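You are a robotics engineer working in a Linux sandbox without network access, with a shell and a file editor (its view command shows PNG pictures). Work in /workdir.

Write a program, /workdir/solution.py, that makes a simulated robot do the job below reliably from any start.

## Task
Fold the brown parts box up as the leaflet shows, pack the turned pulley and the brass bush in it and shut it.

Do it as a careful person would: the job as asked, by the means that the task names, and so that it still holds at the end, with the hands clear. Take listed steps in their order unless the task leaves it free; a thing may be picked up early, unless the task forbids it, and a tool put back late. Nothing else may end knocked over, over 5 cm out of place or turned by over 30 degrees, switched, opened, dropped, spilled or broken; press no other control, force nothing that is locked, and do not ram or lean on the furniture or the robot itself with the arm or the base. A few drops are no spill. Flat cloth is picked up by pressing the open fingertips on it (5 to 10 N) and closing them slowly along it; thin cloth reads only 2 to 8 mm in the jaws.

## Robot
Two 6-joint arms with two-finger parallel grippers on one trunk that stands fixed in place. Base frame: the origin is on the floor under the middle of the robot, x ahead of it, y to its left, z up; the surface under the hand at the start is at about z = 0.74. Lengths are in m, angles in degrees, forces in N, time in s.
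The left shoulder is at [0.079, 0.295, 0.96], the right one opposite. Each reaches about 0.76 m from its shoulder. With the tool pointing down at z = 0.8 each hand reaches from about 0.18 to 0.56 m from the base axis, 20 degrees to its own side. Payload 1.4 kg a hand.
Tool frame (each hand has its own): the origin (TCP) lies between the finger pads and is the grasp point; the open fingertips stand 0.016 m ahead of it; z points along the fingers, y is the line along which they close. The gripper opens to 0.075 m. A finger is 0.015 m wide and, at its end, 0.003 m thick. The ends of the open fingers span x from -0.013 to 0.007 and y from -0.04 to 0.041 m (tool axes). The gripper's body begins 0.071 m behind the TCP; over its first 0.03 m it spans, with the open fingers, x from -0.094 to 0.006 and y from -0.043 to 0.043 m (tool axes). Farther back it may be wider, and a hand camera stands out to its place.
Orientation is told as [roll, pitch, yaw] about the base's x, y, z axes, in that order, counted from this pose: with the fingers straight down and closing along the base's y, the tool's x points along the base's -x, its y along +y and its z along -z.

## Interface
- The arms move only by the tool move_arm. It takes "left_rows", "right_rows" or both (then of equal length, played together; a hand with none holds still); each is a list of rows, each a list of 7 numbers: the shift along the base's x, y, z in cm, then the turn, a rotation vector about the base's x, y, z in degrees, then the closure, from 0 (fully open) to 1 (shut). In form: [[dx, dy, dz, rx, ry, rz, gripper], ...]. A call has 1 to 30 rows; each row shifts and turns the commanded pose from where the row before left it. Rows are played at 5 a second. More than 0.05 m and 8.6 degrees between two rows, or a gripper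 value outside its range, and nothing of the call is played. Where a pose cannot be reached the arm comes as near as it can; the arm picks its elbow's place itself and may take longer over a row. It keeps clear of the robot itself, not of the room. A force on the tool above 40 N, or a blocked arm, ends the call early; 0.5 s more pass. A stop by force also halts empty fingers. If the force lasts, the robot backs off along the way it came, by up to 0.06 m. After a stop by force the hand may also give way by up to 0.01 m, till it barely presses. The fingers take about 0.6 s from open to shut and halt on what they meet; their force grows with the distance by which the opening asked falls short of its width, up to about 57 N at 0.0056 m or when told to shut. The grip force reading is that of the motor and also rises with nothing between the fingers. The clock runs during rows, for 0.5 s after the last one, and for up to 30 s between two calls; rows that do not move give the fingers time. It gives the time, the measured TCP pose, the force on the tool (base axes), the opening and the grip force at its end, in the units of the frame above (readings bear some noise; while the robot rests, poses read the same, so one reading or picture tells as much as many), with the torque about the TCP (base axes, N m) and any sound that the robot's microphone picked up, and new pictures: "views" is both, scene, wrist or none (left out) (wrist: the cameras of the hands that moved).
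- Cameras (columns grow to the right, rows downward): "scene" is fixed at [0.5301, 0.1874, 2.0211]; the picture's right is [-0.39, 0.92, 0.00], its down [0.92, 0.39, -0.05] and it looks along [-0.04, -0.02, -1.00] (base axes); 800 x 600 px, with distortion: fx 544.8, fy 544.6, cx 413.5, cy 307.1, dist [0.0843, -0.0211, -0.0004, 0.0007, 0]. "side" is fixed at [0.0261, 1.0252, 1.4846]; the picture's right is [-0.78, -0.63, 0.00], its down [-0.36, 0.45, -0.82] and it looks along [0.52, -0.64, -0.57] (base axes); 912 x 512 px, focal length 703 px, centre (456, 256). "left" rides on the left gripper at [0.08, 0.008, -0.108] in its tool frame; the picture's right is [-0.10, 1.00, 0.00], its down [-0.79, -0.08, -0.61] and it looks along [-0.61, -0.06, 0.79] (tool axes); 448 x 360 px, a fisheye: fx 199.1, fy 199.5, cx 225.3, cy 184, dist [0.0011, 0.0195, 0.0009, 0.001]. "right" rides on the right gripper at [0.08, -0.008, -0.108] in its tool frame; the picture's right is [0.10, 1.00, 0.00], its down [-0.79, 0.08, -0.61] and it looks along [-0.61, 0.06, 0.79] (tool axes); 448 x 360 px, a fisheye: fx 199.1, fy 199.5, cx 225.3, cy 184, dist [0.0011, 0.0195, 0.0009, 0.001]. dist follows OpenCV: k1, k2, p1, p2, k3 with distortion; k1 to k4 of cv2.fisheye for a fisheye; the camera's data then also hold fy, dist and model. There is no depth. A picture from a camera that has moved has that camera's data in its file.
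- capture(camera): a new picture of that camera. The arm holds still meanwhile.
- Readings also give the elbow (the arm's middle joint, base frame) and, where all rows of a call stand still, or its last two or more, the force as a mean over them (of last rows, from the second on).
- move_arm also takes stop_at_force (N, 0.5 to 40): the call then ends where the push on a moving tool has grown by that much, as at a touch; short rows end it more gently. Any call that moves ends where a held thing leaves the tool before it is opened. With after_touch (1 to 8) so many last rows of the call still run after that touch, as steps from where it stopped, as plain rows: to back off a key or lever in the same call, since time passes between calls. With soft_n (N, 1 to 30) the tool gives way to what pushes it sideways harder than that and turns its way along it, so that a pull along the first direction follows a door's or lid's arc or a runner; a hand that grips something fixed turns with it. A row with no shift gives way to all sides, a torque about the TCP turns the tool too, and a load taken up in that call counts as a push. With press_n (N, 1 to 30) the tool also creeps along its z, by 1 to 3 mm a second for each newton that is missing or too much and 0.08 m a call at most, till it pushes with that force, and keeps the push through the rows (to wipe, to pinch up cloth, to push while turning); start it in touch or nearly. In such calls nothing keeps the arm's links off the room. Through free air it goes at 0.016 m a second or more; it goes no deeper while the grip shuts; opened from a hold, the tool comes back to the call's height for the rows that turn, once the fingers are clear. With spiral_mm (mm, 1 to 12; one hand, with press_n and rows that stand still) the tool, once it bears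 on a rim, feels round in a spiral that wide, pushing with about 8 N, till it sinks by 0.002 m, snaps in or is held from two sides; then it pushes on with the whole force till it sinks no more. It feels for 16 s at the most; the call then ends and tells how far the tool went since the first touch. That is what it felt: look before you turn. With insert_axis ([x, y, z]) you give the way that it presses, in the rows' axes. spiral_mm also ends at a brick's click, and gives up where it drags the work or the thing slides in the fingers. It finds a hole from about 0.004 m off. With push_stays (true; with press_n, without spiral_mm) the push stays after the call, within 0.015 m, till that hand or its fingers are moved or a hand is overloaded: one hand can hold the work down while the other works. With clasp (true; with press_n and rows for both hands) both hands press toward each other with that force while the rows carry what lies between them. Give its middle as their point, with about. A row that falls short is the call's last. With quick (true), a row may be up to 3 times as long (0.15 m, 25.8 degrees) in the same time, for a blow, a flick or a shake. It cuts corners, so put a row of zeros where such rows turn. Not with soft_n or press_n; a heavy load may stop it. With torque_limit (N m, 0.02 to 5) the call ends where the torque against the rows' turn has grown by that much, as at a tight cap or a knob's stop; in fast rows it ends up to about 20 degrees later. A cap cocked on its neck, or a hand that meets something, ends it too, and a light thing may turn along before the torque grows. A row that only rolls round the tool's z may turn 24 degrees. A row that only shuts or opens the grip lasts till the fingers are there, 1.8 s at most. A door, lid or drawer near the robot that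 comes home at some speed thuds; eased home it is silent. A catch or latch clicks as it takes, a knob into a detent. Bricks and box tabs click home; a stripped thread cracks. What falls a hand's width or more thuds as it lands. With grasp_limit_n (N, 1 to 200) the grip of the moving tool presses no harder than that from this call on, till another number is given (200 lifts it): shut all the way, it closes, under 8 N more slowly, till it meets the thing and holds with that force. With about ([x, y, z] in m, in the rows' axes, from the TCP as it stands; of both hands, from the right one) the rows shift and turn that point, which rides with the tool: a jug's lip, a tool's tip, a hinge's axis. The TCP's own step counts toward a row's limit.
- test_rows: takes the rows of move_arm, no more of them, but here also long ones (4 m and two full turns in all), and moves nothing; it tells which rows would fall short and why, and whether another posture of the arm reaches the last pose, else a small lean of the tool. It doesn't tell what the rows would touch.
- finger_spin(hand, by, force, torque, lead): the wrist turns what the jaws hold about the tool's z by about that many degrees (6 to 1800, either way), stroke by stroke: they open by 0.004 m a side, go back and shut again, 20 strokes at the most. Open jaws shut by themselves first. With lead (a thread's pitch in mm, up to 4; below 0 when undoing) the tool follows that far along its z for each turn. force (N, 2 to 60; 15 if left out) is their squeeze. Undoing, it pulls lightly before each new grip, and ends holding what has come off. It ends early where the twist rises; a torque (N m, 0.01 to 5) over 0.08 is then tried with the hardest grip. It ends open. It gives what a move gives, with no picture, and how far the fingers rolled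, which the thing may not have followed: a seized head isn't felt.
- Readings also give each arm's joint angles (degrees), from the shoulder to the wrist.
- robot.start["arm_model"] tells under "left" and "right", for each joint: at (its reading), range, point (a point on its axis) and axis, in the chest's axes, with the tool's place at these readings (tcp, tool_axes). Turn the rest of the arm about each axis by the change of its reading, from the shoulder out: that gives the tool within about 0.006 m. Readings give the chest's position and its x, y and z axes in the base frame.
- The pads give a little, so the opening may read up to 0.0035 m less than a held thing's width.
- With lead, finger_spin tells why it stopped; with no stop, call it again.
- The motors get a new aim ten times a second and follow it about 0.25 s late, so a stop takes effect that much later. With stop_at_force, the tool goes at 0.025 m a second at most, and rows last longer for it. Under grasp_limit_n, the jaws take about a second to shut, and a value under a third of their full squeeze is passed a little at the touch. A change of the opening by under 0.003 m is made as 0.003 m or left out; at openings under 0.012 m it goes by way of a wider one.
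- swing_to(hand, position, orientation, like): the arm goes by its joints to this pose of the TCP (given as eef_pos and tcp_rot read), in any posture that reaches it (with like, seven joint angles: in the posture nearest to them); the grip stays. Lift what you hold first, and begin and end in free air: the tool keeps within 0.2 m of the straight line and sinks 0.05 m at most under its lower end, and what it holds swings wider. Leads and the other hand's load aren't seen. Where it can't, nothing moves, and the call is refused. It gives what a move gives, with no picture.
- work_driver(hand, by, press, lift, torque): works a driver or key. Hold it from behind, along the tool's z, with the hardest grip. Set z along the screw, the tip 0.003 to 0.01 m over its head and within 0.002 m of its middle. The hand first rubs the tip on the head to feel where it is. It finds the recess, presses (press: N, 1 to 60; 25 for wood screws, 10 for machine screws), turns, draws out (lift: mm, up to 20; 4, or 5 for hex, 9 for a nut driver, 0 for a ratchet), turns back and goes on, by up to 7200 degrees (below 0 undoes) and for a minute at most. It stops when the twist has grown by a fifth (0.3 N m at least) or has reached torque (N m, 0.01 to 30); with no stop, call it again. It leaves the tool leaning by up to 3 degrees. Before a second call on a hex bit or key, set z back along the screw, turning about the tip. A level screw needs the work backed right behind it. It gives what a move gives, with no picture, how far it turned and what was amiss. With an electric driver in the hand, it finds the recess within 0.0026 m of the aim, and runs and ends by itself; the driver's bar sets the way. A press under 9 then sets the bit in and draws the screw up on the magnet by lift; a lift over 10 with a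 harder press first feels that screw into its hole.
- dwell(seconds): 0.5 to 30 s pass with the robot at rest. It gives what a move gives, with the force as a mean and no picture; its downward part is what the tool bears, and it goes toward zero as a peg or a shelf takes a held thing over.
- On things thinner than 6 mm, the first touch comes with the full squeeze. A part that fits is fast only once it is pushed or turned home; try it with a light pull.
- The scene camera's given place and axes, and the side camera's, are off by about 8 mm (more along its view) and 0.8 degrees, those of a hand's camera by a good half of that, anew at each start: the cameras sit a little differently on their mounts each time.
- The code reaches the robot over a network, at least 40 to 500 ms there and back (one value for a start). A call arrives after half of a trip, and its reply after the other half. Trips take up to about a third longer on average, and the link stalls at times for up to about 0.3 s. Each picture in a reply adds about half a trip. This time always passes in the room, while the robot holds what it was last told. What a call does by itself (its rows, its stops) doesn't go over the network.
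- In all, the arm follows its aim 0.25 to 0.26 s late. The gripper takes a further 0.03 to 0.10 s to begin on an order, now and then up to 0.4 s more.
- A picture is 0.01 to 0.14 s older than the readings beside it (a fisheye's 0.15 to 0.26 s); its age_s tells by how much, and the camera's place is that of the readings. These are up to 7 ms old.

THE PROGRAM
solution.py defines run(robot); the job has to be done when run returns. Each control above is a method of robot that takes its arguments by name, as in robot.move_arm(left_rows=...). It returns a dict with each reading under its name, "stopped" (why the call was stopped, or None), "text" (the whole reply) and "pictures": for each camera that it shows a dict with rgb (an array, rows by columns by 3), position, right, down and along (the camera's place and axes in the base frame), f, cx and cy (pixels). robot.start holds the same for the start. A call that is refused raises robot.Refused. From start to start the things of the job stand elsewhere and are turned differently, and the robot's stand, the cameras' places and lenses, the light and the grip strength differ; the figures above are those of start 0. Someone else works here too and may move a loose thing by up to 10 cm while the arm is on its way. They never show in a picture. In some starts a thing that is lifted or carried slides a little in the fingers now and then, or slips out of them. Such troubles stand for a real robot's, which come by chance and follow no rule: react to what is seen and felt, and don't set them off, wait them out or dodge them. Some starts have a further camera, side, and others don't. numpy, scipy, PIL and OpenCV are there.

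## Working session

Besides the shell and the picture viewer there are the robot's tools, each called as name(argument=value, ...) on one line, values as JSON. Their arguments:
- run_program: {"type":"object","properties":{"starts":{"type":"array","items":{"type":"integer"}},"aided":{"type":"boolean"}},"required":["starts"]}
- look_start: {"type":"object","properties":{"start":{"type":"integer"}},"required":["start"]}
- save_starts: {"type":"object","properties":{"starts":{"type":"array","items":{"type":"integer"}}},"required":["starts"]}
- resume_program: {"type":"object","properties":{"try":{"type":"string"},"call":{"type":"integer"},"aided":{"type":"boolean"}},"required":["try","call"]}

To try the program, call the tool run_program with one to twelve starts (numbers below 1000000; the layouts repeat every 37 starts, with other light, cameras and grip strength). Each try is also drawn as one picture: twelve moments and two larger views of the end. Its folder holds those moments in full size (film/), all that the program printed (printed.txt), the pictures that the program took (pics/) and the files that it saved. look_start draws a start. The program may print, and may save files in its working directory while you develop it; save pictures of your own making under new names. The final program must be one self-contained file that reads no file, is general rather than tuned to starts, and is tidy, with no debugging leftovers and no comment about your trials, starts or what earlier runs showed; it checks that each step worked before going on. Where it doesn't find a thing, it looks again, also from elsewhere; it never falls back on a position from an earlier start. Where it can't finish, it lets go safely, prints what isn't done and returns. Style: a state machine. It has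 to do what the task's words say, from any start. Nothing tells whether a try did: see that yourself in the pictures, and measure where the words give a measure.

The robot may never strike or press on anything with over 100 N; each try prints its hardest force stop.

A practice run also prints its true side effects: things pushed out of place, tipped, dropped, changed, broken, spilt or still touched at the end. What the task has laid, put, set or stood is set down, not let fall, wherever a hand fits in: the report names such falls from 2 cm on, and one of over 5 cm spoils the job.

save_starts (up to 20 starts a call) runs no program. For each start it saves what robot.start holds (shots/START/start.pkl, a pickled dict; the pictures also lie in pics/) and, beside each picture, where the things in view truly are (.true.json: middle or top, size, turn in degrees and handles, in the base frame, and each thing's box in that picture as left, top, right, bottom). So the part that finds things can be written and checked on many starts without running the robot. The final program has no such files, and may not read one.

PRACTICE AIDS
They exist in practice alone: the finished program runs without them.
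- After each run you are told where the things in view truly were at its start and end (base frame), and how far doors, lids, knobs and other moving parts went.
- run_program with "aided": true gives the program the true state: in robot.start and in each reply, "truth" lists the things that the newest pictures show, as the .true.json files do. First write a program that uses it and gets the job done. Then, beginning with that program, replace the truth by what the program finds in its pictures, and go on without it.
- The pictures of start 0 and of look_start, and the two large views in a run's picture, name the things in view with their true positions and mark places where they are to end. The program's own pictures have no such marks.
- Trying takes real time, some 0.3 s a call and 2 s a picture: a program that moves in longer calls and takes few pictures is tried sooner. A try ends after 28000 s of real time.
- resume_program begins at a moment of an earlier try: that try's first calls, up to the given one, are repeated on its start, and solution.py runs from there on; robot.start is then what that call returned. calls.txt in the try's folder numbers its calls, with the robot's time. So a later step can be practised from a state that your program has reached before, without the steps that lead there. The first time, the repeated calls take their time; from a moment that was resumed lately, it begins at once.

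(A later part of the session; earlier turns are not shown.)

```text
truly, parts that move: brown parts box left front ear turns from 90 (shut) to 0 (open) degrees: -0 at the start, -33.6 to 138.8 on the way, 89.6 at the end; brown parts box inner wall turns from 90 (shut) to 0 (open) degrees: -0 at the start, -0 to 109.2 on the way, 97.9 at the end; brown parts box wall top turns from 90 (shut) to 0 (open) degrees: -0 at the start, -0 to 97.3 on the way, 81.3 at the end; brown parts box left side turns from 90 (shut) to 0 (open) degrees: -0 at the start, -0 to 148.3 on the way, 90 at the end; brown parts box back wall turns from 90 (shut) to 0 (open) degrees: -0 at the start, -1.4 to 90.4 on the way, 87.8 at the end; brown parts box front wall turns from 90 (shut) to 0 (open) degrees: -0 at the start, -0.5 to 90.5 on the way, 89.6 at the end; brown parts box left back ear turns from 90 (shut) to 0 (open) degrees: 0 at the start, -33.5 to 148.6 on the way, 89.5 at the end; brown parts box right side turns from 90 (shut) to 0 (open) degrees: -0 at the start, -0 to 145.8 on the way, 89.8 at the end
The box is folded, packed and shut.

start 4075: the program ran to its end; ended at 1259 s after 509 calls; force stops 0; side effects: none; picture: runs/148_start4075/film.png
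truly, at the start (base frame, m): brown parts box middle [0.424, 0.133, 0.741], turned -138.0 degrees; turned pulley middle [0.353, -0.094, 0.748], turned -40.0 degrees; brown parts box inside top [0.425, 0.132, 0.743], turned -138.0 degrees; brass bush middle [0.314, -0.29, 0.749], turned -77.0 degrees; brown parts box right lid wing middle [0.463, -0.072, 0.741], turned to 0.0 degrees (shut 90.0, open 0.0); brown parts box right back ear middle [0.392, -0.013, 0.741], turned to 0.0 degrees (shut 90.0, open 0.0); brown parts box inner wall middle [0.321, 0.249, 0.741], turned to -0.0 degrees (shut 90.0, open 0.0); brown parts box right side middle [0.334, 0.053, 0.741], turned to -0.0 degrees (shut 90.0, open 0.0); brown parts box wall top middle [0.342, 0.225, 0.741], turned to -0.0 degrees (shut 90.0, open 0.0); brown parts box lid middle [0.541, 0.002, 0.741], turned to -0.0 degrees (shut 90.0, open 0.0); brown parts box left front ear middle [0.455, 0.279, 0.741], turned to -0.0 degrees (shut 90.0, open 0.0); brown parts box lid flap middle [0.595, -0.059, 0.741], turned to -0.0 degrees (shut 90.0, open 0.0); brown parts box front wall middle [0.363, 0.201, 0.741], turned to -0.0 degrees (shut 90.0, open 0.0); brown parts box back wall middle [0.484, 0.065, 0.741], turned to -0.0 degrees (shut 90.0, open 0.0); leaflet middle [0.626, 0.488, 0.873], turned -104.0 degrees; brown parts box right front ear middle [0.276, 0.118, 0.741], turned to -0.0 degrees (shut 90.0, open 0.0)
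truly, at the end (base frame, m): brown parts box middle [0.42, -0.09, 0.741], turned -11.0 degrees; turned pulley middle [0.515, -0.267, 0.748], turned -70.0 degrees; brown parts box inside top [0.421, -0.089, 0.743], turned -11.0 degrees; brass bush middle [0.314, -0.363, 0.749], turned -93.0 degrees; brown parts box left lid wing middle [0.35, 0.07, 0.826], turned to 56.2 degrees (shut 90.0, open 0.0); brown parts box lid flap middle [0.461, 0.126, 0.856], turned to -9.0 degrees (shut 90.0, open 0.0); brown parts box lid middle [0.449, 0.06, 0.81], turned to -0.1 degrees (shut 90.0, open 0.0); leaflet middle [0.626, 0.488, 0.873], turned -104.0 degrees; brown parts box left back ear middle [0.37, -0.021, 0.77], turned to 87.5 degrees (shut 90.0, open 0.0); brown parts box left front ear middle [0.349, -0.137, 0.77], turned to 89.6 degrees (shut 90.0, open 0.0); brown parts box wall top middle [0.41, -0.148, 0.8], turned to 82.5 degrees (shut 90.0, open 0.0); brown parts box right lid wing middle [0.531, 0.035, 0.829], turned to 93.8 degrees (shut 90.0, open 0.0); brown parts box back wall middle [0.436, -0.007, 0.759], turned to 36.9 degrees (shut 90.0, open 0.0); brown parts box front wall middle [0.409, -0.151, 0.771], turned to 89.6 degrees (shut 90.0, open 0.0); brown parts box inner wall middle [0.41, -0.144, 0.772], turned to 96.8 degrees (shut 90.0, open 0.0)
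truly, parts that move: brown parts box right lid wing turns from 90 (shut) to 0 (open) degrees: 0 at the start, -0.2 to 157.6 on the way, 93.8 at the end; brown parts box right back ear turns from 90 (shut) to 0 (open) degrees: 0 at the start, -29 to 147.8 on the way, 87.5 at the end; brown parts box inner wall turns from 90 (shut) to 0 (open) degrees: -0 at the start, -0 to 100.5 on the way, 96.8 at the end; brown parts box right side turns from 90 (shut) to 0 (open) degrees: -0 at the start, -0 to 147.3 on the way, 89.4 at the end; brown parts box wall top turns from 90 (shut) to 0 (open) degrees: -0 at the start, -0.1 to 97.2 on the way, 82.5 at the end; brown parts box lid turns from 90 (shut) to 0 (open) degrees: -0 at the start, -0.2 to 10.5 on the way, -0.1 at the end; brown parts box left front ear turns from 90 (shut) to 0 (open) degrees: -0 at the start, -40.8 to 139.8 on the way, 89.6 at the end; brown parts box lid flap turns from 90 (shut) to 0 (open) degrees: -0 at the start, -20.5 to 3.1 on the way, -9 at the end
wings_and_flap: the left wing has sprung back
wings_and_flap: the left hand has missed the card
wings_and_flap: the box has been moved
wings_and_flap: the box has been moved
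wings_and_flap: the left wing has sprung back
wings_and_flap: the left wing has sprung back
Stopped at the step "wings_and_flap": the box is not folded, the parts are not packed and the box is not shut.

start 4078: the program ran to its end; ended at 1472 s after 580 calls; force stops 0; side effects: none; picture: runs/148_start4078/film.png
truly, at the start (base frame, m): brown parts box middle [0.451, 0.142, 0.741], turned -121.0 degrees; turned pulley middle [0.266, -0.18, 0.748], turned -165.0 degrees; brown parts box inside top [0.453, 0.141, 0.743], turned -121.0 degrees; brass bush middle [0.368, -0.082, 0.749], turned -101.0 degrees; brown parts box right front ear middle [0.314, 0.085, 0.741], turned to -0.0 degrees (shut 90.0, open 0.0); brown parts box wall top middle [0.346, 0.206, 0.741], turned to -0.0 degrees (shut 90.0, open 0.0); brown parts box front wall middle [0.374, 0.189, 0.741], turned to -0.0 degrees (shut 90.0, open 0.0); brown parts box inner wall middle [0.319, 0.223, 0.741], turned to -0.0 degrees (shut 90.0, open 0.0); brown parts box right side middle [0.388, 0.039, 0.741], turned to -0.0 degrees (shut 90.0, open 0.0); brown parts box left front ear middle [0.439, 0.29, 0.741], turned to -0.0 degrees (shut 90.0, open 0.0); brown parts box right back ear middle [0.463, -0.007, 0.741], turned to 0.0 degrees (shut 90.0, open 0.0); brown parts box back wall middle [0.529, 0.095, 0.741], turned to -0.0 degrees (shut 90.0, open 0.0); brown parts box left side middle [0.514, 0.245, 0.741], turned to -0.0 degrees (shut 90.0, open 0.0); brown parts box left back ear middle [0.589, 0.199, 0.741], turned to 0.0 degrees (shut 90.0, open 0.0); brown parts box right lid wing middle [0.548, -0.044, 0.741], turned to 0.0 degrees (shut 90.0, open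 0.0); brown parts box lid middle [0.602, 0.05, 0.741], turned to -0.0 degrees (shut 90.0, open 0.0)
truly, at the end (base frame, m): brown parts box middle [0.359, -0.059, 0.741], turned -1.0 degrees; turned pulley middle [0.319, -0.057, 0.751], turned 137.0 degrees; brown parts box inside top [0.359, -0.057, 0.743], turned -1.0 degrees; brass bush middle [0.385, -0.059, 0.752], turned -151.0 degrees; brown parts box left front ear middle [0.296, -0.116, 0.771], turned to 89.6 degrees (shut 90.0, open 0.0); brown parts box wall top middle [0.358, -0.117, 0.8], turned to 84.3 degrees (shut 90.0, open 0.0); brown parts box front wall middle [0.358, -0.121, 0.771], turned to 89.5 degrees (shut 90.0, open 0.0); brown parts box inner wall middle [0.358, -0.113, 0.772], turned to 94.9 degrees (shut 90.0, open 0.0); brown parts box lid flap middle [0.358, -0.109, 0.775], turned to 87.8 degrees (shut 90.0, open 0.0); brown parts box right front ear middle [0.42, -0.118, 0.77], turned to 89.6 degrees (shut 90.0, open 0.0); brown parts box left back ear middle [0.297, 0.001, 0.771], turned to 89.5 degrees (shut 90.0, open 0.0); brown parts box left side middle [0.267, -0.058, 0.771], turned to 89.6 degrees (shut 90.0, open 0.0); brown parts box left lid wing middle [0.272, -0.053, 0.779], turned to 91.6 degrees (shut 90.0, open 0.0); brown parts box back wall middle [0.36, 0.004, 0.771], turned to 87.8 degrees (shut 90.0, open 0.0); brown parts box lid middle [0.359, -0.052, 0.8], turned to 92.0 degrees (shut 90.0, open 0.0); brown parts box right back ear middle [0.422, -0.001, 0.77], turned to 89.5 degrees (shut 90.0, open 0.0)
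truly, parts that move: brown parts box right front ear turns from 90 (shut) to 0 (open) degrees: -0 at the start, -30.8 to 138.8 on the way, 89.6 at the end; brown parts box wall top turns from 90 (shut) to 0 (open) degrees: -0 at the start, -0 to 97.6 on the way, 84.3 at the end; brown parts box front wall turns from 90 (shut) to 0 (open) degrees: -0 at the start, -0.1 to 90.5 on the way, 89.5 at the end; brown parts box inner wall turns from 90 (shut) to 0 (open) degrees: -0 at the start, -0 to 110.4 on the way, 94.9 at the end; brown parts box right side turns from 90 (shut) to 0 (open) degrees: -0 at the start, -0 to 147.7 on the way, 90.1 at the end; brown parts box left front ear turns from 90 (shut) to 0 (open) degrees: -0 at the start, -27.9 to 139.9 on the way, 89.6 at the end; brown parts box right back ear turns from 90 (shut) to 0 (open) degrees: 0 at the start, -30.7 to 148.8 on the way, 89.5 at the end; brown parts box back wall turns from 90 (shut) to 0 (open) degrees: -0 at the start, -1.7 to 90.4 on the way, 87.8 at the end
clear: the fingers have missed the bush
The box is folded, packed and shut.

start 4081: the program ran to its end; ended at 1426 s after 580 calls; force stops 0; side effects: none; picture: runs/148_start4081/film.png
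truly, at the start (base frame, m): brown parts box middle [0.454, 0.127, 0.741], turned -170.0 degrees; turned pulley middle [0.592, -0.205, 0.748], turned 77.0 degrees; brown parts box inside top [0.454, 0.126, 0.743], turned -170.0 degrees; brass bush middle [0.383, -0.175, 0.749], turned -36.0 degrees; brown parts box inner wall middle [0.427, 0.28, 0.741], turned to -0.0 degrees (shut 90.0, open 0.0); brown parts box wall top middle [0.433, 0.249, 0.741], turned to -0.0 degrees (shut 90.0, open 0.0); brown parts box right front ear middle [0.32, 0.193, 0.741], turned to -0.0 degrees (shut 90.0, open 0.0); brown parts box front wall middle [0.438, 0.217, 0.741], turned to -0.0 degrees (shut 90.0, open 0.0); brown parts box right side middle [0.335, 0.106, 0.741], turned to -0.0 degrees (shut 90.0, open 0.0); brown parts box left front ear middle [0.558, 0.235, 0.741], turned to -0.0 degrees (shut 90.0, open 0.0)
truly, at the end (base frame, m): brown parts box middle [0.368, -0.062, 0.741], turned -1.0 degrees; turned pulley middle [0.333, -0.061, 0.751], turned 115.0 degrees; brown parts box inside top [0.368, -0.06, 0.743], turned -1.0 degrees; brass bush middle [0.394, -0.065, 0.752], turned -59.0 degrees; brown parts box left front ear middle [0.305, -0.119, 0.771], turned to 89.6 degrees (shut 90.0, open 0.0); brown parts box wall top middle [0.367, -0.121, 0.8], turned to 81.2 degrees (shut 90.0, open 0.0); brown parts box front wall middle [0.367, -0.124, 0.771], turned to 89.6 degrees (shut 90.0, open 0.0); brown parts box inner wall middle [0.367, -0.117, 0.772], turned to 98.0 degrees (shut 90.0, open 0.0); brown parts box lid flap middle [0.367, -0.112, 0.775], turned to 87.7 degrees (shut 90.0, open 0.0); brown parts box right front ear middle [0.43, -0.122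, 0.771], turned to 89.6 degrees (shut 90.0, open 0.0); brown parts box left side middle [0.277, -0.06, 0.771], turned to 89.8 degrees (shut 90.0, open 0.0); brown parts box left lid wing middle [0.282, -0.056, 0.779], turned to 92.3 degrees (shut 90.0, open 0.0); brown parts box lid middle [0.368, -0.055, 0.8], turned to 92.1 degrees (shut 90.0, open 0.0); brown parts box left back ear middle [0.307, -0.002, 0.771], turned to 89.5 degrees (shut 90.0, open 0.0); brown parts box back wall middle [0.369, 0.001, 0.771], turned to 87.8 degrees (shut 90.0, open 0.0); brown parts box right back ear middle [0.432, -0.005, 0.771], turned to 89.5 degrees (shut 90.0, open 0.0)
truly, parts that move: brown parts box inner wall turns from 90 (shut) to 0 (open) degrees: -0 at the start, -0 to 110.2 on the way, 98 at the end; brown parts box wall top turns from 90 (shut) to 0 (open) degrees: -0 at the start, -0 to 97.4 on the way, 81.2 at the end; brown parts box right front ear turns from 90 (shut) to 0 (open) degrees: -0 at the start, -29.3 to 140.3 on the way, 89.6 at the end; brown parts box front wall turns from 90 (shut) to 0 (open) degrees: -0 at the start, -0.1 to 90.5 on the way, 89.6 at the end; brown parts box right side turns from 90 (shut) to 0 (open) degrees: -0 at the start, -0 to 147.3 on the way, 89.5 at the end; brown parts box left front ear turns from 90 (shut) to 0 (open) degrees: -0 at the start, -26.8 to 139.7 on the way, 89.6 at the end; brown parts box right lid wing turns from 90 (shut) to 0 (open) degrees: 0 at the start, -0.1 to 156.4 on the way, 91.5 at the end; brown parts box right back ear turns from 90 (shut) to 0 (open) degrees: 0 at the start, -29.2 to 147.1 on the way, 89.5 at the end
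The box is folded, packed and shut.

start 4084: the program ran to its end; ended at 1400 s after 627 calls; force stops 0; side effects: none; picture: runs/148_start4084/film.png
truly, at the start (base frame, m): brown parts box middle [0.275, 0.247, 0.741], turned -31.0 degrees; turned pulley middle [0.331, -0.037, 0.748], turned -54.0 degrees; brown parts box inside top [0.276, 0.248, 0.743], turned -31.0 degrees; brass bush middle [0.403, 0.058, 0.749], turned -99.0 degrees; brown parts box back wall middle [0.321, 0.325, 0.741], turned to -0.0 degrees (shut 90.0, open 0.0); brown parts box left back ear middle [0.216, 0.384, 0.741], turned to 0.0 degrees (shut 90.0, open 0.0); brown parts box lid middle [0.365, 0.399, 0.741], turned to -0.0 degrees (shut 90.0, open 0.0); brown parts box left lid wing middle [0.274, 0.456, 0.741], turned to 0.0 degrees (shut 90.0, open 0.0); brown parts box left side middle [0.171, 0.308, 0.741], turned to -0.0 degrees (shut 90.0, open 0.0); brown parts box right back ear middle [0.424, 0.261, 0.741], turned to 0.0 degrees (shut 90.0, open 0.0); brown parts box right lid wing middle [0.459, 0.346, 0.741], turned to 0.0 degrees (shut 90.0, open 0.0); brown parts box lid flap middle [0.406, 0.468, 0.741], turned to -0.0 degrees (shut 90.0, open 0.0); brown parts box right side middle [0.379, 0.185, 0.741], turned to -0.0 degrees (shut 90.0, open 0.0); brown parts box front wall middle [0.229, 0.169, 0.741], turned to -0.0 degrees (shut 90.0, open 0.0); brown parts box left front ear middle [0.127, 0.233, 0.741], turned to -0.0 degrees (shut 90.0, open 0.0); brown parts box wall top middle [0.213, 0.141, 0.741], turned to -0.0 degrees (shut 90.0, open 0.0)
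truly, at the end (base frame, m): brown parts box middle [0.362, -0.061, 0.741], turned 0.0 degrees; turned pulley middle [0.321, -0.06, 0.751], turned -100.0 degrees; brown parts box inside top [0.362, -0.06, 0.743], turned 0.0 degrees; brass bush middle [0.385, -0.061, 0.752], turned 135.0 degrees; brown parts box wall top middle [0.362, -0.12, 0.8], turned to 80.9 degrees (shut 90.0, open 0.0); brown parts box front wall middle [0.362, -0.123, 0.771], turned to 89.6 degrees (shut 90.0, open 0.0); brown parts box inner wall middle [0.362, -0.116, 0.772], turned to 98.3 degrees (shut 90.0, open 0.0); brown parts box lid flap middle [0.362, -0.111, 0.775], turned to 87.9 degrees (shut 90.0, open 0.0); brown parts box right front ear middle [0.424, -0.12, 0.771], turned to 89.6 degrees (shut 90.0, open 0.0); brown parts box left side middle [0.271, -0.061, 0.771], turned to 90.6 degrees (shut 90.0, open 0.0); brown parts box left lid wing middle [0.276, -0.057, 0.779], turned to 91.2 degrees (shut 90.0, open 0.0); brown parts box lid middle [0.362, -0.054, 0.8], turned to 91.9 degrees (shut 90.0, open 0.0); brown parts box left back ear middle [0.301, -0.003, 0.77], turned to 89.5 degrees (shut 90.0, open 0.0); brown parts box back wall middle [0.362, 0.002, 0.771], turned to 87.8 degrees (shut 90.0, open 0.0); brown parts box right back ear middle [0.425, -0.003, 0.771], turned to 89.5 degrees (shut 90.0, open 0.0); brown parts box right lid wing middle [0.449, -0.057, 0.779], turned to 90.4 degrees (shut 90.0, open 0.0)
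truly, parts that move: brown parts box back wall turns from 90 (shut) to 0 (open) degrees: -0 at the start, -1.8 to 90.4 on the way, 87.8 at the end; brown parts box left back ear turns from 90 (shut) to 0 (open) degrees: 0 at the start, -31.2 to 148.5 on the way, 89.5 at the end; brown parts box lid turns from 90 (shut) to 0 (open) degrees: -0 at the start, -0.2 to 91.9 on the way, 91.9 at the end; brown parts box left lid wing turns from 90 (shut) to 0 (open) degrees: 0 at the start, -0.1 to 155.8 on the way, 91.2 at the end; brown parts box left side turns from 90 (shut) to 0 (open) degrees: -0 at the start, -0 to 147.8 on the way, 90.6 at the end; brown parts box right back ear turns from 90 (shut) to 0 (open) degrees: 0 at the start, -28.8 to 147.9 on the way, 89.5 at the end; brown parts box right lid wing turns from 90 (shut) to 0 (open) degrees: 0 at the start, 0 to 155.5 on the way, 90.4 at the end; brown parts box lid flap turns from 90 (shut) to 0 (open) degrees: -0 at the start, -23.5 to 104.3 on the way, 87.9 at the end
pack: the fingers have missed the pulley
The box is folded, packed and shut.

start 4088: the program ran to its end; ended at 1347 s after 579 calls; force stops 0; side effects: none; picture: runs/148_start4088/film.png
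truly, at the start (base frame, m): brown parts box middle [0.385, 0.255, 0.741], turned -164.0 degrees; turned pulley middle [0.253, -0.077, 0.748], turned 53.0 degrees; brown parts box inside top [0.385, 0.253, 0.743], turned -164.0 degrees; brass bush middle [0.377, -0.155, 0.749], turned -50.0 degrees; brown parts box right lid wing middle [0.331, 0.053, 0.741], turned to 0.0 degrees (shut 90.0, open 0.0); brown parts box front wall middle [0.36, 0.342, 0.741], turned to -0.0 degrees (shut 90.0, open 0.0); brown parts box right side middle [0.269, 0.222, 0.741], turned to -0.0 degrees (shut 90.0, open 0.0); brown parts box back wall middle [0.41, 0.168, 0.741], turned to -0.0 degrees (shut 90.0, open 0.0); brown parts box wall top middle [0.351, 0.373, 0.741], turned to -0.0 degrees (shut 90.0, open 0.0); brown parts box right front ear middle [0.245, 0.306, 0.741], turned to -0.0 degrees (shut 90.0, open 0.0); brown parts box right back ear middle [0.293, 0.137, 0.741], turned to 0.0 degrees (shut 90.0, open 0.0); brown parts box left side middle [0.501, 0.288, 0.741], turned to -0.0 degrees (shut 90.0, open 0.0); brown parts box inner wall middle [0.342, 0.404, 0.741], turned to -0.0 degrees (shut 90.0, open 0.0); brown parts box left front ear middle [0.476, 0.373, 0.741], turned to -0.0 degrees (shut 90.0, open 0.0); brown parts box left back ear middle [0.525, 0.204, 0.741], turned to 0.0 degrees (shut 90.0, open 0.0); brown parts box lid flap middle [0.456, 0.008, 0.741], turned to -0.0 degrees (shut 90.0, open 0.0)
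truly, at the end (base frame, m): brown parts box middle [0.368, -0.062, 0.741], turned -1.0 degrees; turned pulley middle [0.331, -0.062, 0.751], turned -23.0 degrees; brown parts box inside top [0.368, -0.061, 0.743], turned -1.0 degrees; brass bush middle [0.394, -0.058, 0.752], turned -76.0 degrees; brown parts box left front ear middle [0.305, -0.12, 0.771], turned to 89.6 degrees (shut 90.0, open 0.0); brown parts box wall top middle [0.367, -0.121, 0.8], turned to 82.3 degrees (shut 90.0, open 0.0); brown parts box front wall middle [0.367, -0.124, 0.771], turned to 89.6 degrees (shut 90.0, open 0.0); brown parts box inner wall middle [0.367, -0.117, 0.772], turned to 96.9 degrees (shut 90.0, open 0.0); brown parts box lid flap middle [0.367, -0.112, 0.775], turned to 87.9 degrees (shut 90.0, open 0.0); brown parts box right front ear middle [0.429, -0.121, 0.771], turned to 89.6 degrees (shut 90.0, open 0.0); brown parts box left side middle [0.276, -0.061, 0.771], turned to 89.8 degrees (shut 90.0, open 0.0); brown parts box left lid wing middle [0.281, -0.057, 0.779], turned to 90.3 degrees (shut 90.0, open 0.0); brown parts box lid middle [0.368, -0.055, 0.8], turned to 91.9 degrees (shut 90.0, open 0.0); brown parts box left back ear middle [0.306, -0.003, 0.771], turned to 89.5 degrees (shut 90.0, open 0.0); brown parts box back wall middle [0.369, 0.0, 0.771], turned to 87.8 degrees (shut 90.0, open 0.0); brown parts box right back ear middle [0.431, -0.004, 0.771], turned to 89.5 degrees (shut 90.0, open 0.0)
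truly, parts that move: brown parts box right lid wing turns from 90 (shut) to 0 (open) degrees: 0 at the start, 0 to 155.8 on the way, 91 at the end; brown parts box front wall turns from 90 (shut) to 0 (open) degrees: -0 at the start, -0.1 to 90.5 on the way, 89.6 at the end; brown parts box right side turns from 90 (shut) to 0 (open) degrees: -0 at the start, -0 to 147.2 on the way, 89.7 at the end; brown parts box back wall turns from 90 (shut) to 0 (open) degrees: -0 at the start, -1 to 90.4 on the way, 87.8 at the end; brown parts box wall top turns from 90 (shut) to 0 (open) degrees: -0 at the start, -0.1 to 97.4 on the way, 82.3 at the end; brown parts box right front ear turns from 90 (shut) to 0 (open) degrees: -0 at the start, -28.6 to 140 on the way, 89.6 at the end; brown parts box right back ear turns from 90 (shut) to 0 (open) degrees: 0 at the start, -28.5 to 147.5 on the way, 89.5 at the end; brown parts box left side turns from 90 (shut) to 0 (open) degrees: -0 at the start, -0 to 147.1 on the way, 89.8 at the end
The box is folded, packed and shut.

start 4090: the program ran to its end; ended at 1348 s after 568 calls; force stops 0; side effects: none; picture: runs/148_start4090/film.png
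truly, at the start (base frame, m): brown parts box middle [0.438, 0.103, 0.741], turned -78.0 degrees; turned pulley middle [0.287, -0.131, 0.748], turned -157.0 degrees; brown parts box inside top [0.44, 0.103, 0.743], turned -78.0 degrees; brass bush middle [0.555, -0.19, 0.749], turned -3.0 degrees; brown parts box left front ear middle [0.327, 0.202, 0.741], turned to -0.0 degrees (shut 90.0, open 0.0); brown parts box left side middle [0.413, 0.221, 0.741], turned to -0.0 degrees (shut 90.0, open 0.0); brown parts box front wall middle [0.35, 0.083, 0.741], turned to -0.0 degrees (shut 90.0, open 0.0); brown parts box wall top middle [0.318, 0.077, 0.741], turned to -0.0 degrees (shut 90.0, open 0.0); brown parts box inner wall middle [0.287, 0.07, 0.741], turned to -0.0 degrees (shut 90.0, open 0.0); brown parts box left back ear middle [0.499, 0.239, 0.741], turned to 0.0 degrees (shut 90.0, open 0.0); brown parts box back wall middle [0.527, 0.122, 0.741], turned to -0.0 degrees (shut 90.0, open 0.0); brown parts box right front ear middle [0.378, -0.034, 0.741], turned to -0.0 degrees (shut 90.0, open 0.0); brown parts box right side middle [0.464, -0.015, 0.741], turned to -0.0 degrees (shut 90.0, open 0.0); brown parts box left lid wing middle [0.591, 0.246, 0.741], turned to 0.0 degrees (shut 90.0, open 0.0); brown parts box right back ear middle [0.55, 0.004, 0.741], turned to 0.0 degrees (shut 90.0, open 0.0); brown parts box lid middle [0.611, 0.14, 0.741], turned to -0.0 degrees (shut 90.0, open 0.0)
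truly, at the end (base frame, m): brown parts box middle [0.368, -0.06, 0.741], turned 0.0 degrees; turned pulley middle [0.329, -0.061, 0.751], turned 164.0 degrees; brown parts box inside top [0.368, -0.059, 0.743], turned 0.0 degrees; brown parts box left front ear middle [0.306, -0.118, 0.771], turned to 89.6 degrees (shut 90.0, open 0.0); brown parts box wall top middle [0.368, -0.119, 0.8], turned to 84.6 degrees (shut 90.0, open 0.0); brown parts box front wall middle [0.368, -0.122, 0.771], turned to 89.5 degrees (shut 90.0, open 0.0); brown parts box inner wall middle [0.368, -0.115, 0.772], turned to 94.6 degrees (shut 90.0, open 0.0); brown parts box lid flap middle [0.368, -0.111, 0.775], turned to 87.7 degrees (shut 90.0, open 0.0); brown parts box left side middle [0.277, -0.06, 0.771], turned to 89.5 degrees (shut 90.0, open 0.0); brown parts box left lid wing middle [0.282, -0.055, 0.779], turned to 91.5 degrees (shut 90.0, open 0.0); brown parts box right front ear middle [0.43, -0.119, 0.77], turned to 89.6 degrees (shut 90.0, open 0.0); brown parts box left back ear middle [0.306, -0.001, 0.771], turned to 89.5 degrees (shut 90.0, open 0.0); brown parts box lid middle [0.368, -0.053, 0.8], turned to 92.0 degrees (shut 90.0, open 0.0); brown parts box back wall middle [0.369, 0.002, 0.771], turned to 87.8 degrees (shut 90.0, open 0.0); brown parts box right back ear middle [0.431, -0.002, 0.77], turned to 89.5 degrees (shut 90.0, open 0.0); brown parts box right lid wing middle [0.455, -0.057, 0.779], turned to 91.3 degrees (shut 90.0, open 0.0)
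truly, parts that move: brown parts box left front ear turns from 90 (shut) to 0 (open) degrees: -0 at the start, -28.1 to 139.7 on the way, 89.6 at the end; brown parts box left side turns from 90 (shut) to 0 (open) degrees: -0 at the start, -0 to 147.1 on the way, 89.5 at the end; brown parts box front wall turns from 90 (shut) to 0 (open) degrees: -0 at the start, -0.2 to 91 on the way, 89.5 at the end; brown parts box wall top turns from 90 (shut) to 0 (open) degrees: -0 at the start, -0 to 97.5 on the way, 84.6 at the end; brown parts box inner wall turns from 90 (shut) to 0 (open) degrees: -0 at the start, -0 to 110.4 on the way, 94.6 at the end; brown parts box left back ear turns from 90 (shut) to 0 (open) degrees: 0 at the start, -28 to 148.6 on the way, 89.5 at the end; brown parts box back wall turns from 90 (shut) to 0 (open) degrees: -0 at the start, -1.2 to 90.4 on the way, 87.8 at the end; brown parts box right front ear turns from 90 (shut) to 0 (open) degrees: -0 at the start, -29.8 to 139.9 on the way, 89.6 at the end
The box is folded, packed and shut.

start 4096: the program ran to its end; ended at 1337 s after 577 calls; force stops 0; side effects: none; picture: runs/148_start4096/film.png
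truly, at the start (base frame, m): brown parts box middle [0.443, 0.202, 0.741], turned -175.0 degrees; turned pulley middle [0.343, -0.065, 0.748], turned 167.0 degrees; brown parts box inside top [0.443, 0.201, 0.743], turned -175.0 degrees; brass bush middle [0.54, -0.121, 0.749], turned -74.0 degrees; brown parts box right side middle [0.323, 0.192, 0.741], turned to -0.0 degrees (shut 90.0, open 0.0); brown parts box right front ear middle [0.315, 0.28, 0.741], turned to -0.0 degrees (shut 90.0, open 0.0); brown parts box right back ear middle [0.33, 0.105, 0.741], turned to 0.0 degrees (shut 90.0, open 0.0); brown parts box front wall middle [0.435, 0.293, 0.741], turned to -0.0 degrees (shut 90.0, open 0.0); brown parts box wall top middle [0.433, 0.325, 0.741], turned to -0.0 degrees (shut 90.0, open 0.0); brown parts box inner wall middle [0.43, 0.357, 0.741], turned to -0.0 degrees (shut 90.0, open 0.0); brown parts box back wall middle [0.45, 0.112, 0.741], turned to -0.0 degrees (shut 90.0, open 0.0); brown parts box right lid wing middle [0.35, 0.015, 0.741], turned to 0.0 degrees (shut 90.0, open 0.0); brown parts box left side middle [0.563, 0.213, 0.741], turned to -0.0 degrees (shut 90.0, open 0.0); brown parts box lid middle [0.457, 0.027, 0.741], turned to -0.0 degrees (shut 90.0, open 0.0); brown parts box left front ear middle [0.556, 0.3, 0.741], turned to -0.0 degrees (shut 90.0, open 0.0); brown parts box left back ear middle [0.57, 0.125, 0.741], turned to 0.0 degrees (shut 90.0, open 0.0)
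truly, at the end (base frame, m): brown parts box middle [0.361, -0.059, 0.741], turned 0.0 degrees; turned pulley middle [0.319, -0.058, 0.751], turned 126.0 degrees; brown parts box inside top [0.361, -0.057, 0.743], turned 0.0 degrees; brass bush middle [0.383, -0.062, 0.752], turned -173.0 degrees; brown parts box left front ear middle [0.299, -0.117, 0.77], turned to 89.6 degrees (shut 90.0, open 0.0); brown parts box wall top middle [0.361, -0.117, 0.8], turned to 80.6 degrees (shut 90.0, open 0.0); brown parts box front wall middle [0.361, -0.12, 0.771], turned to 89.6 degrees (shut 90.0, open 0.0); brown parts box inner wall middle [0.361, -0.113, 0.772], turned to 98.6 degrees (shut 90.0, open 0.0); brown parts box lid flap middle [0.361, -0.109, 0.774], turned to 87.0 degrees (shut 90.0, open 0.0); brown parts box right front ear middle [0.423, -0.117, 0.771], turned to 89.6 degrees (shut 90.0, open 0.0); brown parts box left side middle [0.269, -0.059, 0.771], turned to 90.0 degrees (shut 90.0, open 0.0); brown parts box left lid wing middle [0.274, -0.054, 0.778], turned to 91.6 degrees (shut 90.0, open 0.0); brown parts box lid middle [0.361, -0.052, 0.799], turned to 92.8 degrees (shut 90.0, open 0.0); brown parts box left back ear middle [0.299, 0.0, 0.77], turned to 89.5 degrees (shut 90.0, open 0.0); brown parts box back wall middle [0.361, 0.004, 0.771], turned to 87.9 degrees (shut 90.0, open 0.0); brown parts box right back ear middle [0.423, 0.0, 0.771], turned to 89.5 degrees (shut 90.0, open 0.0)
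truly, parts that move: brown parts box right side turns from 90 (shut) to 0 (open) degrees: -0 at the start, -0 to 149.4 on the way, 89.4 at the end; brown parts box right front ear turns from 90 (shut) to 0 (open) degrees: -0 at the start, -37.9 to 139.9 on the way, 89.6 at the end; brown parts box right back ear turns from 90 (shut) to 0 (open) degrees: 0 at the start, -37.8 to 147.6 on the way, 89.5 at the end; brown parts box front wall turns from 90 (shut) to 0 (open) degrees: -0 at the start, -0.8 to 90.8 on the way, 89.6 at the end; brown parts box wall top turns from 90 (shut) to 0 (open) degrees: -0 at the start, -0 to 97.6 on the way, 80.6 at the end; brown parts box inner wall turns from 90 (shut) to 0 (open) degrees: -0 at the start, -0 to 109.9 on the way, 98.6 at the end; brown parts box back wall turns from 90 (shut) to 0 (open) degrees: -0 at the start, -2.1 to 90.4 on the way, 87.9 at the end; brown parts box right lid wing turns from 90 (shut) to 0 (open) degrees: 0 at the start, -0.7 to 157.9 on the way, 92.3 at the end
The box is folded, packed and shut.

start 4104: the program ran to its end; ended at 1458 s after 640 calls; force stops 0; side effects: none; picture: runs/148_start4104/film.png
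truly, at the start (base frame, m): brown parts box middle [0.468, 0.214, 0.741], turned 114.0 degrees; turned pulley middle [0.583, -0.033, 0.748], turned -139.0 degrees; brown parts box inside top [0.467, 0.213, 0.743], turned 114.0 degrees; brass bush middle [0.368, -0.065, 0.749], turned -128.0 degrees; leaflet middle [0.281, 0.675, 0.873], turned -47.0 degrees; brown parts box right back ear middle [0.339, 0.287, 0.741], turned to 0.0 degrees (shut 90.0, open 0.0); brown parts box right side middle [0.418, 0.324, 0.741], turned to -0.0 degrees (shut 90.0, open 0.0); brown parts box right lid wing middle [0.261, 0.238, 0.741], turned to 0.0 degrees (shut 90.0, open 0.0); brown parts box right front ear middle [0.498, 0.36, 0.741], turned to -0.0 degrees (shut 90.0, open 0.0); brown parts box back wall middle [0.386, 0.176, 0.741], turned to -0.0 degrees (shut 90.0, open 0.0)
truly, at the end (base frame, m): brown parts box middle [0.348, -0.053, 0.741], turned 0.0 degrees; turned pulley middle [0.312, -0.052, 0.751], turned -166.0 degrees; brown parts box inside top [0.348, -0.052, 0.743], turned 0.0 degrees; brass bush middle [0.373, -0.051, 0.752], turned -165.0 degrees; brown parts box left front ear middle [0.285, -0.111, 0.77], turned to 89.6 degrees (shut 90.0, open 0.0); brown parts box wall top middle [0.347, -0.112, 0.8], turned to 85.2 degrees (shut 90.0, open 0.0); brown parts box front wall middle [0.347, -0.115, 0.771], turned to 89.5 degrees (shut 90.0, open 0.0); brown parts box inner wall middle [0.347, -0.108, 0.771], turned to 94.0 degrees (shut 90.0, open 0.0); brown parts box lid flap middle [0.347, -0.104, 0.776], turned to 88.0 degrees (shut 90.0, open 0.0); brown parts box left back ear middle [0.286, 0.006, 0.77], turned to 89.5 degrees (shut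 90.0, open 0.0); brown parts box right front ear middle [0.41, -0.112, 0.771], turned to 89.6 degrees (shut 90.0, open 0.0); brown parts box left side middle [0.256, -0.053, 0.771], turned to 90.3 degrees (shut 90.0, open 0.0); brown parts box left lid wing middle [0.262, -0.049, 0.779], turned to 92.3 degrees (shut 90.0, open 0.0); brown parts box back wall middle [0.348, 0.009, 0.771], turned to 87.8 degrees (shut 90.0, open 0.0); brown parts box lid middle [0.348, -0.046, 0.8], turned to 91.7 degrees (shut 90.0, open 0.0); brown parts box right back ear middle [0.41, 0.005, 0.771], turned to 89.5 degrees (shut 90.0, open 0.0)
truly, parts that move: brown parts box right back ear turns from 90 (shut) to 0 (open) degrees: 0 at the start, -40.2 to 147.8 on the way, 89.5 at the end; brown parts box right side turns from 90 (shut) to 0 (open) degrees: -0 at the start, -0 to 150.1 on the way, 89.5 at the end; brown parts box right lid wing turns from 90 (shut) to 0 (open) degrees: 0 at the start, -0.8 to 157 on the way, 91.8 at the end; brown parts box right front ear turns from 90 (shut) to 0 (open) degrees: -0 at the start, -40.2 to 139.5 on the way, 89.6 at the end; brown parts box back wall turns from 90 (shut) to 0 (open) degrees: -0 at the start, -1.7 to 90.4 on the way, 87.8 at the end; brown parts box lid turns from 90 (shut) to 0 (open) degrees: -0 at the start, -0.6 to 91.7 on the way, 91.7 at the end; brown parts box lid flap turns from 90 (shut) to 0 (open) degrees: -0 at the start, -21.7 to 105.8 on the way, 88 at the end; brown parts box left lid wing turns from 90 (shut) to 0 (open) degrees: 0 at the start, 0 to 157 on the way, 92.3 at the end
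The box is folded, packed and shut.

start 4105: the program ran to its end; ended at 1617 s after 702 calls; force stops 0; side effects: none; picture: runs/148_start4105/film.png
truly, at the start (base frame, m): brown parts box middle [0.384, 0.216, 0.741], turned 42.0 degrees; turned pulley middle [0.222, -0.009, 0.748], turned -163.0 degrees; brown parts box inside top [0.383, 0.217, 0.743], turned 42.0 degrees; brass bush middle [0.395, -0.088, 0.749], turned -38.0 degrees; brown parts box back wall middle [0.323, 0.283, 0.741], turned to -0.0 degrees (shut 90.0, open 0.0); brown parts box left back ear middle [0.236, 0.199, 0.741], turned to 0.0 degrees (shut 90.0, open 0.0); brown parts box left side middle [0.295, 0.134, 0.741], turned to -0.0 degrees (shut 90.0, open 0.0); brown parts box lid middle [0.265, 0.346, 0.741], turned to -0.0 degrees (shut 90.0, open 0.0); brown parts box left lid wing middle [0.184, 0.275, 0.741], turned to 0.0 degrees (shut 90.0, open 0.0); brown parts box right back ear middle [0.414, 0.362, 0.741], turned to 0.0 degrees (shut 90.0, open 0.0); brown parts box front wall middle [0.446, 0.149, 0.741], turned to -0.0 degrees (shut 90.0, open 0.0); brown parts box right side middle [0.473, 0.297, 0.741], turned to -0.0 degrees (shut 90.0, open 0.0); brown parts box left front ear middle [0.355, 0.07, 0.741], turned to -0.0 degrees (shut 90.0, open 0.0); brown parts box right lid wing middle [0.343, 0.421, 0.741], turned to 0.0 degrees (shut 90.0, open 0.0); brown parts box lid flap middle [0.211, 0.405, 0.741], turned to -0.0 degrees (shut 90.0, open 0.0); brown parts box wall top middle [0.468, 0.125, 0.741], turned to -0.0 degrees (shut 90.0, open 0.0)
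truly, at the end (base frame, m): brown parts box middle [0.367, -0.057, 0.741], turned 0.0 degrees; turned pulley middle [0.329, -0.059, 0.751], turned 160.0 degrees; brown parts box inside top [0.367, -0.055, 0.743], turned 0.0 degrees; brass bush middle [0.392, -0.055, 0.752], turned -70.0 degrees; brown parts box left front ear middle [0.305, -0.115, 0.771], turned to 89.6 degrees (shut 90.0, open 0.0); brown parts box wall top middle [0.367, -0.116, 0.8], turned to 84.0 degrees (shut 90.0, open 0.0); brown parts box front wall middle [0.367, -0.119, 0.771], turned to 89.5 degrees (shut 90.0, open 0.0); brown parts box inner wall middle [0.367, -0.112, 0.772], turned to 95.3 degrees (shut 90.0, open 0.0); brown parts box lid flap middle [0.367, -0.107, 0.776], turned to 88.0 degrees (shut 90.0, open 0.0); brown parts box right front ear middle [0.429, -0.116, 0.771], turned to 89.6 degrees (shut 90.0, open 0.0); brown parts box left side middle [0.276, -0.057, 0.771], turned to 89.9 degrees (shut 90.0, open 0.0); brown parts box left lid wing middle [0.281, -0.053, 0.779], turned to 92.4 degrees (shut 90.0, open 0.0); brown parts box lid middle [0.367, -0.05, 0.8], turned to 91.8 degrees (shut 90.0, open 0.0); brown parts box left back ear middle [0.305, 0.002, 0.771], turned to 89.5 degrees (shut 90.0, open 0.0); brown parts box back wall middle [0.367, 0.006, 0.771], turned to 87.8 degrees (shut 90.0, open 0.0); brown parts box right back ear middle [0.43, 0.001, 0.771], turned to 89.5 degrees (shut 90.0, open 0.0)
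truly, parts that move: brown parts box back wall turns from 90 (shut) to 0 (open) degrees: -0 at the start, -1 to 90.4 on the way, 87.8 at the end; brown parts box left back ear turns from 90 (shut) to 0 (open) degrees: 0 at the start, -29.3 to 148.1 on the way, 89.5 at the end; brown parts box left side turns from 90 (shut) to 0 (open) degrees: -0 at the start, -0 to 147.4 on the way, 89.9 at the end; brown parts box lid turns from 90 (shut) to 0 (open) degrees: -0 at the start, -0.1 to 91.8 on the way, 91.8 at the end; brown parts box left lid wing turns from 90 (shut) to 0 (open) degrees: 0 at the start, -1.1 to 157.4 on the way, 92.4 at the end; brown parts box right back ear turns from 90 (shut) to 0 (open) degrees: 0 at the start, -29.6 to 148.2 on the way, 89.5 at the end; brown parts box front wall turns from 90 (shut) to 0 (open) degrees: -0 at the start, -0.8 to 90.5 on the way, 89.5 at the end; brown parts box right side turns from 90 (shut) to 0 (open) degrees: -0 at the start, -0 to 147.4 on the way, 89.6 at the end
roll: the tabs have not clicked home
The box is folded, packed and shut.
```

```bash
cd /workdir; cat /tmp/sv3.txt | sed 's/np.int64//g' | awk '{print}' | tail -22; for s in 4101 4090; do ls runs/148_start$s/pics/*.png | tail -14 | tr '\n' ' '; echo; done; grep -n "def wings_and_flap" -A42 src/j_job.py; grep -n "def fold_over" -A48 src/h_hands.py; ls runs/148_start4075/pics/*.png | tail -24 | tr '\n' ' '
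```

```text
runs/137_start3924 [(960), (441), (948)] [5, -179, -27] 6 err [-2. -4. -1.]
runs/137_start3927 [(1279), (546), (1279)] [-2, 174, -34] 6 err [4. 6. 1.]
runs/137_start3931 [(1039), (410), (442)] [2, 170, -158] 6 err [ 5. -3.  0.]
runs/137_start3933 [(1267), (579), (579)] [-2, -178, 150] 6 err [-5. -6. -1.]
runs/137_start3935 [(1005), (412), (1006)] [4, -180, -28] 6 err [2. 5. 1.]
runs/137_start3945 [(1263), (546), (570)] [4, -180, 148] 6 err [ -1. -11.  -2.]
runs/137_start3951 [(1214), (473), (1214)] [1, 177, -31] 6 err [13.  6.  1.]
runs/137_start3954 [(1251), (551), (1249)] [-2, -178, 30] 6 err [-0.  3.  0.]
runs/137_start3955 [(1027), (461), (1026)] [-4, -180, 28] 6 err [ 1. -1. -0.]
runs/137_start3957 [(1031), (471), (1032)] [2, 178, -30] 6 err [-4. -4. -0.]
runs/138_start3959 [(1007), (424), (422)] [-1, -169, 159] 6 err [5. 1. 1.]
runs/138_start3961 [(950), (465), (662)] [5, -171, 45] 6 err [-3. -4. -1.]
runs/138_start3964 [(1311), (570), (1311)] [-2, 174, -34] 6 err [2. 8. 1.]
runs/138_start3965 [(1283), (605), (600)] [0, -176, 152] 6 err [-6. -1. -1.]
runs/138_start3970 [(1209), (540), (563)] [-2, -178, 150] 6 err [-6. -5. -1.]
runs/138_start3973 [(823), (401), (369)] [3, -173, 155] 6 err [-5. -0.  1.]
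runs/138_start3974 [(1174), (493), (494)] [-4, -180, 148] 6 err [-4.  3.  1.]
runs/138_start3982 [(1254), (577), (1254)] [4, -180, -28] 6 err [ -1. -11.  -2.]
runs/138_start3988 [(1253), (549), (1253)] [1, 177, -31] 6 err [14.  5.  1.]
runs/138_start3991 [(1254), (558), (1254)] [-2, -178, 30] 6 err [1. 1. 0.]
runs/138_start3992 [(1050), (506), (979)] [-4, -180, 28] 6 err [ 1. -4. -0.]
runs/138_start3993 [(1065), (487), (490)] [2, 178, -150] 6 err [12. -2.  0.]
runs/148_start4101/pics/607_right.png runs/148_start4101/pics/610_right.png runs/148_start4101/pics/613_right.png runs/148_start4101/pics/615_right.png runs/148_start4101/pics/628_right.png runs/148_start4101/pics/631_right.png runs/148_start4101/pics/634_right.png runs/148_start4101/pics/637_right.png runs/148_start4101/pics/640_right.png runs/148_start4101/pics/653_right.png runs/148_start4101/pics/656_left.png runs/148_start4101/pics/659_right.png runs/148_start4101/pics/669_right.png runs/148_start4101/pics/690_left.png 
runs/148_start4090/pics/539_right.png runs/148_start4090/pics/542_right.png runs/148_start4090/pics/545_right.png runs/148_start4090/pics/547_right.png runs/148_start4090/pics/560_right.png runs/148_start4090/pics/563_right.png runs/148_start4090/pics/567_right.png runs/148_start4090/pics/570_right.png runs/148_start4090/pics/572_right.png runs/148_start4090/pics/585_right.png runs/148_start4090/pics/588_left.png runs/148_start4090/pics/591_right.png runs/148_start4090/pics/602_right.png runs/148_start4090/pics/622_left.png 
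282:    def wings_and_flap(self):
283-        for turn in TURNS:
284-            if self.box.angles[turn.name] < turn.enough:
285-                self.bring_to(turn.name)
286-                if self.tries['wings_and_flap'] == 1 or self.look_at_turn(turn) < turn.enough:
287-                    self.turn_in(turn)
288-                if self.look_at_turn(turn) < turn.enough:
289-                    raise Setback(f'the {turn.name} has sprung back')
290-        return 'pack'
291-
292-    def turn_in(self, turn):
293-        """Turns a wing or the flap far enough over to spring back to its place."""
294-        start, grip = self.box.angles[turn.name], partial(turn.grip, self.box.angles['back wall'])
295-        way = [angle for angle in sweep(start, turn.end, 5) if self.reaches('left', grip(angle))]
296-        if not way or way[0] != start or way[-1] < turn.end - 8:
297-            raise NoWay(f'the left hand cannot turn the {turn.name}')
298-        self.hold_wall_top()
299-        self.approach('left', grip(start, 55, 45), 40)
300-        self.go('left', grip(start, 55, 45), grip(start, 55))
301-        self.pinch_card('left', grip(start))
302-        self.go('left', *map(grip, way), rest=1)
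303-        self.rig.wait(8)
304-        self.box.angles[turn.name] = turn.rest
305-        self.go('left', *map(grip, sweep(way[-1], turn.rest, 7)))
306-        self.go('left', grip(turn.rest, 30), rest=1)
307-        self.go('left', grip(turn.rest, 30, 45))
308-        self.withdraw('right')
309-
310-    def look_at_lid(self):
311-        """The angles of the back wall and the lid."""
312-        guesses = [{**guess, 'flap': flap} for guess in between({'back wall': (0, 96), 'lid': (0, 96)}, 8)
313-                   for flap in (28, 56, 88) if flap < 80 or sum(guess.values()) > 140]
314-        self.look('left', guesses, vec(-120, 80, 200))
315-        return self.box.angles['back wall'], self.box.angles['lid']
316-
317-    def hold_wall_top(self):
318-        """Holds the box down by its front wall, which leaves the lid room to come over."""
319-        self.park('left')
320-        for shift in 0, -4:
321-            self.hold('right', shifted(TOP_HOLDER, 0, shift, 0), vec(0, 6, -22), 60)
322-            if self.tip('right')[1] < TOP_HOLDER.at[1] + shift + 5:
323-                return
324-            self.withdraw('right')
193:    def fold_over(self, hand, fold):
194-        """Folds a panel from where it is far enough over to spring back to its place, and looks at the result."""
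195-        start = self.box.angles[fold.name]
196-        self.park(hand)
197-        self.hold(other(hand), fold.holder, fold.holding)
198-        loose, self.box.angles = self.box.angles, {**self.box.angles, 'back wall': 0, 'lid': 0}
199-        if start < 25:
200-            self.approach(hand, fold.beyond(10, 0))
201-            any(self.poke(hand, fold, 33, fold.thrust + more) for more in (0, 2, 4))
202-            self.go(hand, fold.beyond(9, 7, fold.lean, step=10), fold.beyond(7, 0, fold.lean, -3 * Z), rest=1)
203-            start, error = 9, Z * np.clip(self.tip(hand, fold.push(0).point)[2] - .3, -3, 3)
204-            entry = [fold.beyond(6, 1, fold.lean), fold.push(start, load=0)]
205-        else:
206-            entry, error = [fold.push(start, load=0, gap=15)], 0
207-            self.approach(hand, entry[0], 60)
208-        angles = np.r_[np.arange(start, 40, 6), np.arange(max(start, 40), fold.end, 8), fold.end]
209-        poses = entry + [fold.push(angle, start) for angle in angles]
210-        self.go(hand, *(pose._replace(at=pose.at + error) for pose in poses), rest=1)
211-        self.rig.wait(8)
212-        self.go(hand, *(fold.push(angle, load=0) for angle in np.linspace(fold.end, .6 * fold.end - 14, 6)))
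213-        self.box.angles = {**loose, fold.name: springs_back_to(fold.end)}
214-        self.withdraw(hand)
215-        self.withdraw(other(hand))
216-        watcher = other(hand) if fold.end > 120 else hand
217-        self.park(other(watcher))
218-        self.look(watcher, between({fold.name: (0, 112)}), fold.hinge - 70 * fold.out + 150 * Z)
219-        return self.box.angles[fold.name]
220-
221-    def turn_ear(self, sx, sy):
222-        """Turns an ear past its place, with a new pinch where the wrist's range ends, and looks at the result."""
223-        hand, name, holder = SIDE_NAME[sx], ear_name(sx, sy), ear_holder(sx, sy)
224-        guesses = between({name: (-40, 104)}, 8)
225-        self.park(hand)
226-        self.hold(other(hand), holder, -8 * Z, guesses=guesses)
227-        while (start := self.box.angles[name]) < EAR_IN:
228-            angles = sweep(start, 148 if sy > 0 else 140, 4)
229-            counts = {flip: np.cumprod([self.reaches(hand, ear_pinch(sx, sy, angle, flip)) for angle in angles]).sum()
230-                      for flip in (1, -1)}
231-            flip = max(counts, key=counts.get)
232-            end = angles[max(counts[flip] - 1, 0)]
233-            rest = springs_back_to(end)
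234-            if rest < max(start, 0) + 5:
235-                raise NoWay(f'the {hand} hand cannot turn the {name}')
236-            self.approach(hand, ear_pinch(sx, sy, start, flip, 45), 75)
237-            self.go(hand, ear_pinch(sx, sy, start, flip, 45))
238-            self.go(other(hand), holder._replace(force=-18 * Z))
239-            self.pinch_card(hand, ear_pinch(sx, sy, start, flip))
240-            self.go(hand, *(ear_pinch(sx, sy, angle, flip) for angle in sweep(start, end, 7)), rest=1)
241-            self.rig.wait(8)
runs/148_start4075/pics/419_right.png runs/148_start4075/pics/426_right.png runs/148_start4075/pics/429_right.png runs/148_start4075/pics/433_left.png runs/148_start4075/pics/446_left.png runs/148_start4075/pics/450_right.png runs/148_start4075/pics/458_right.png runs/148_start4075/pics/461_right.png runs/148_start4075/pics/465_left.png runs/148_start4075/pics/476_right.png runs/148_start4075/pics/486_right.png runs/148_start4075/pics/489_right.png runs/148_start4075/pics/493_left.png runs/148_start4075/pics/495_left.png runs/148_start4075/pics/508_right.png runs/148_start4075/pics/512_right.png runs/148_start4075/pics/516_left.png runs/148_start4075/pics/518_left.png runs/148_start4075/pics/529_right.png runs/148_start4075/pics/531_right.png runs/148_start4075/pics/541_right.png runs/148_start4075/pics/545_right.png runs/148_start4075/pics/554_right.png runs/148_start4075/pics/557_right.png 
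```

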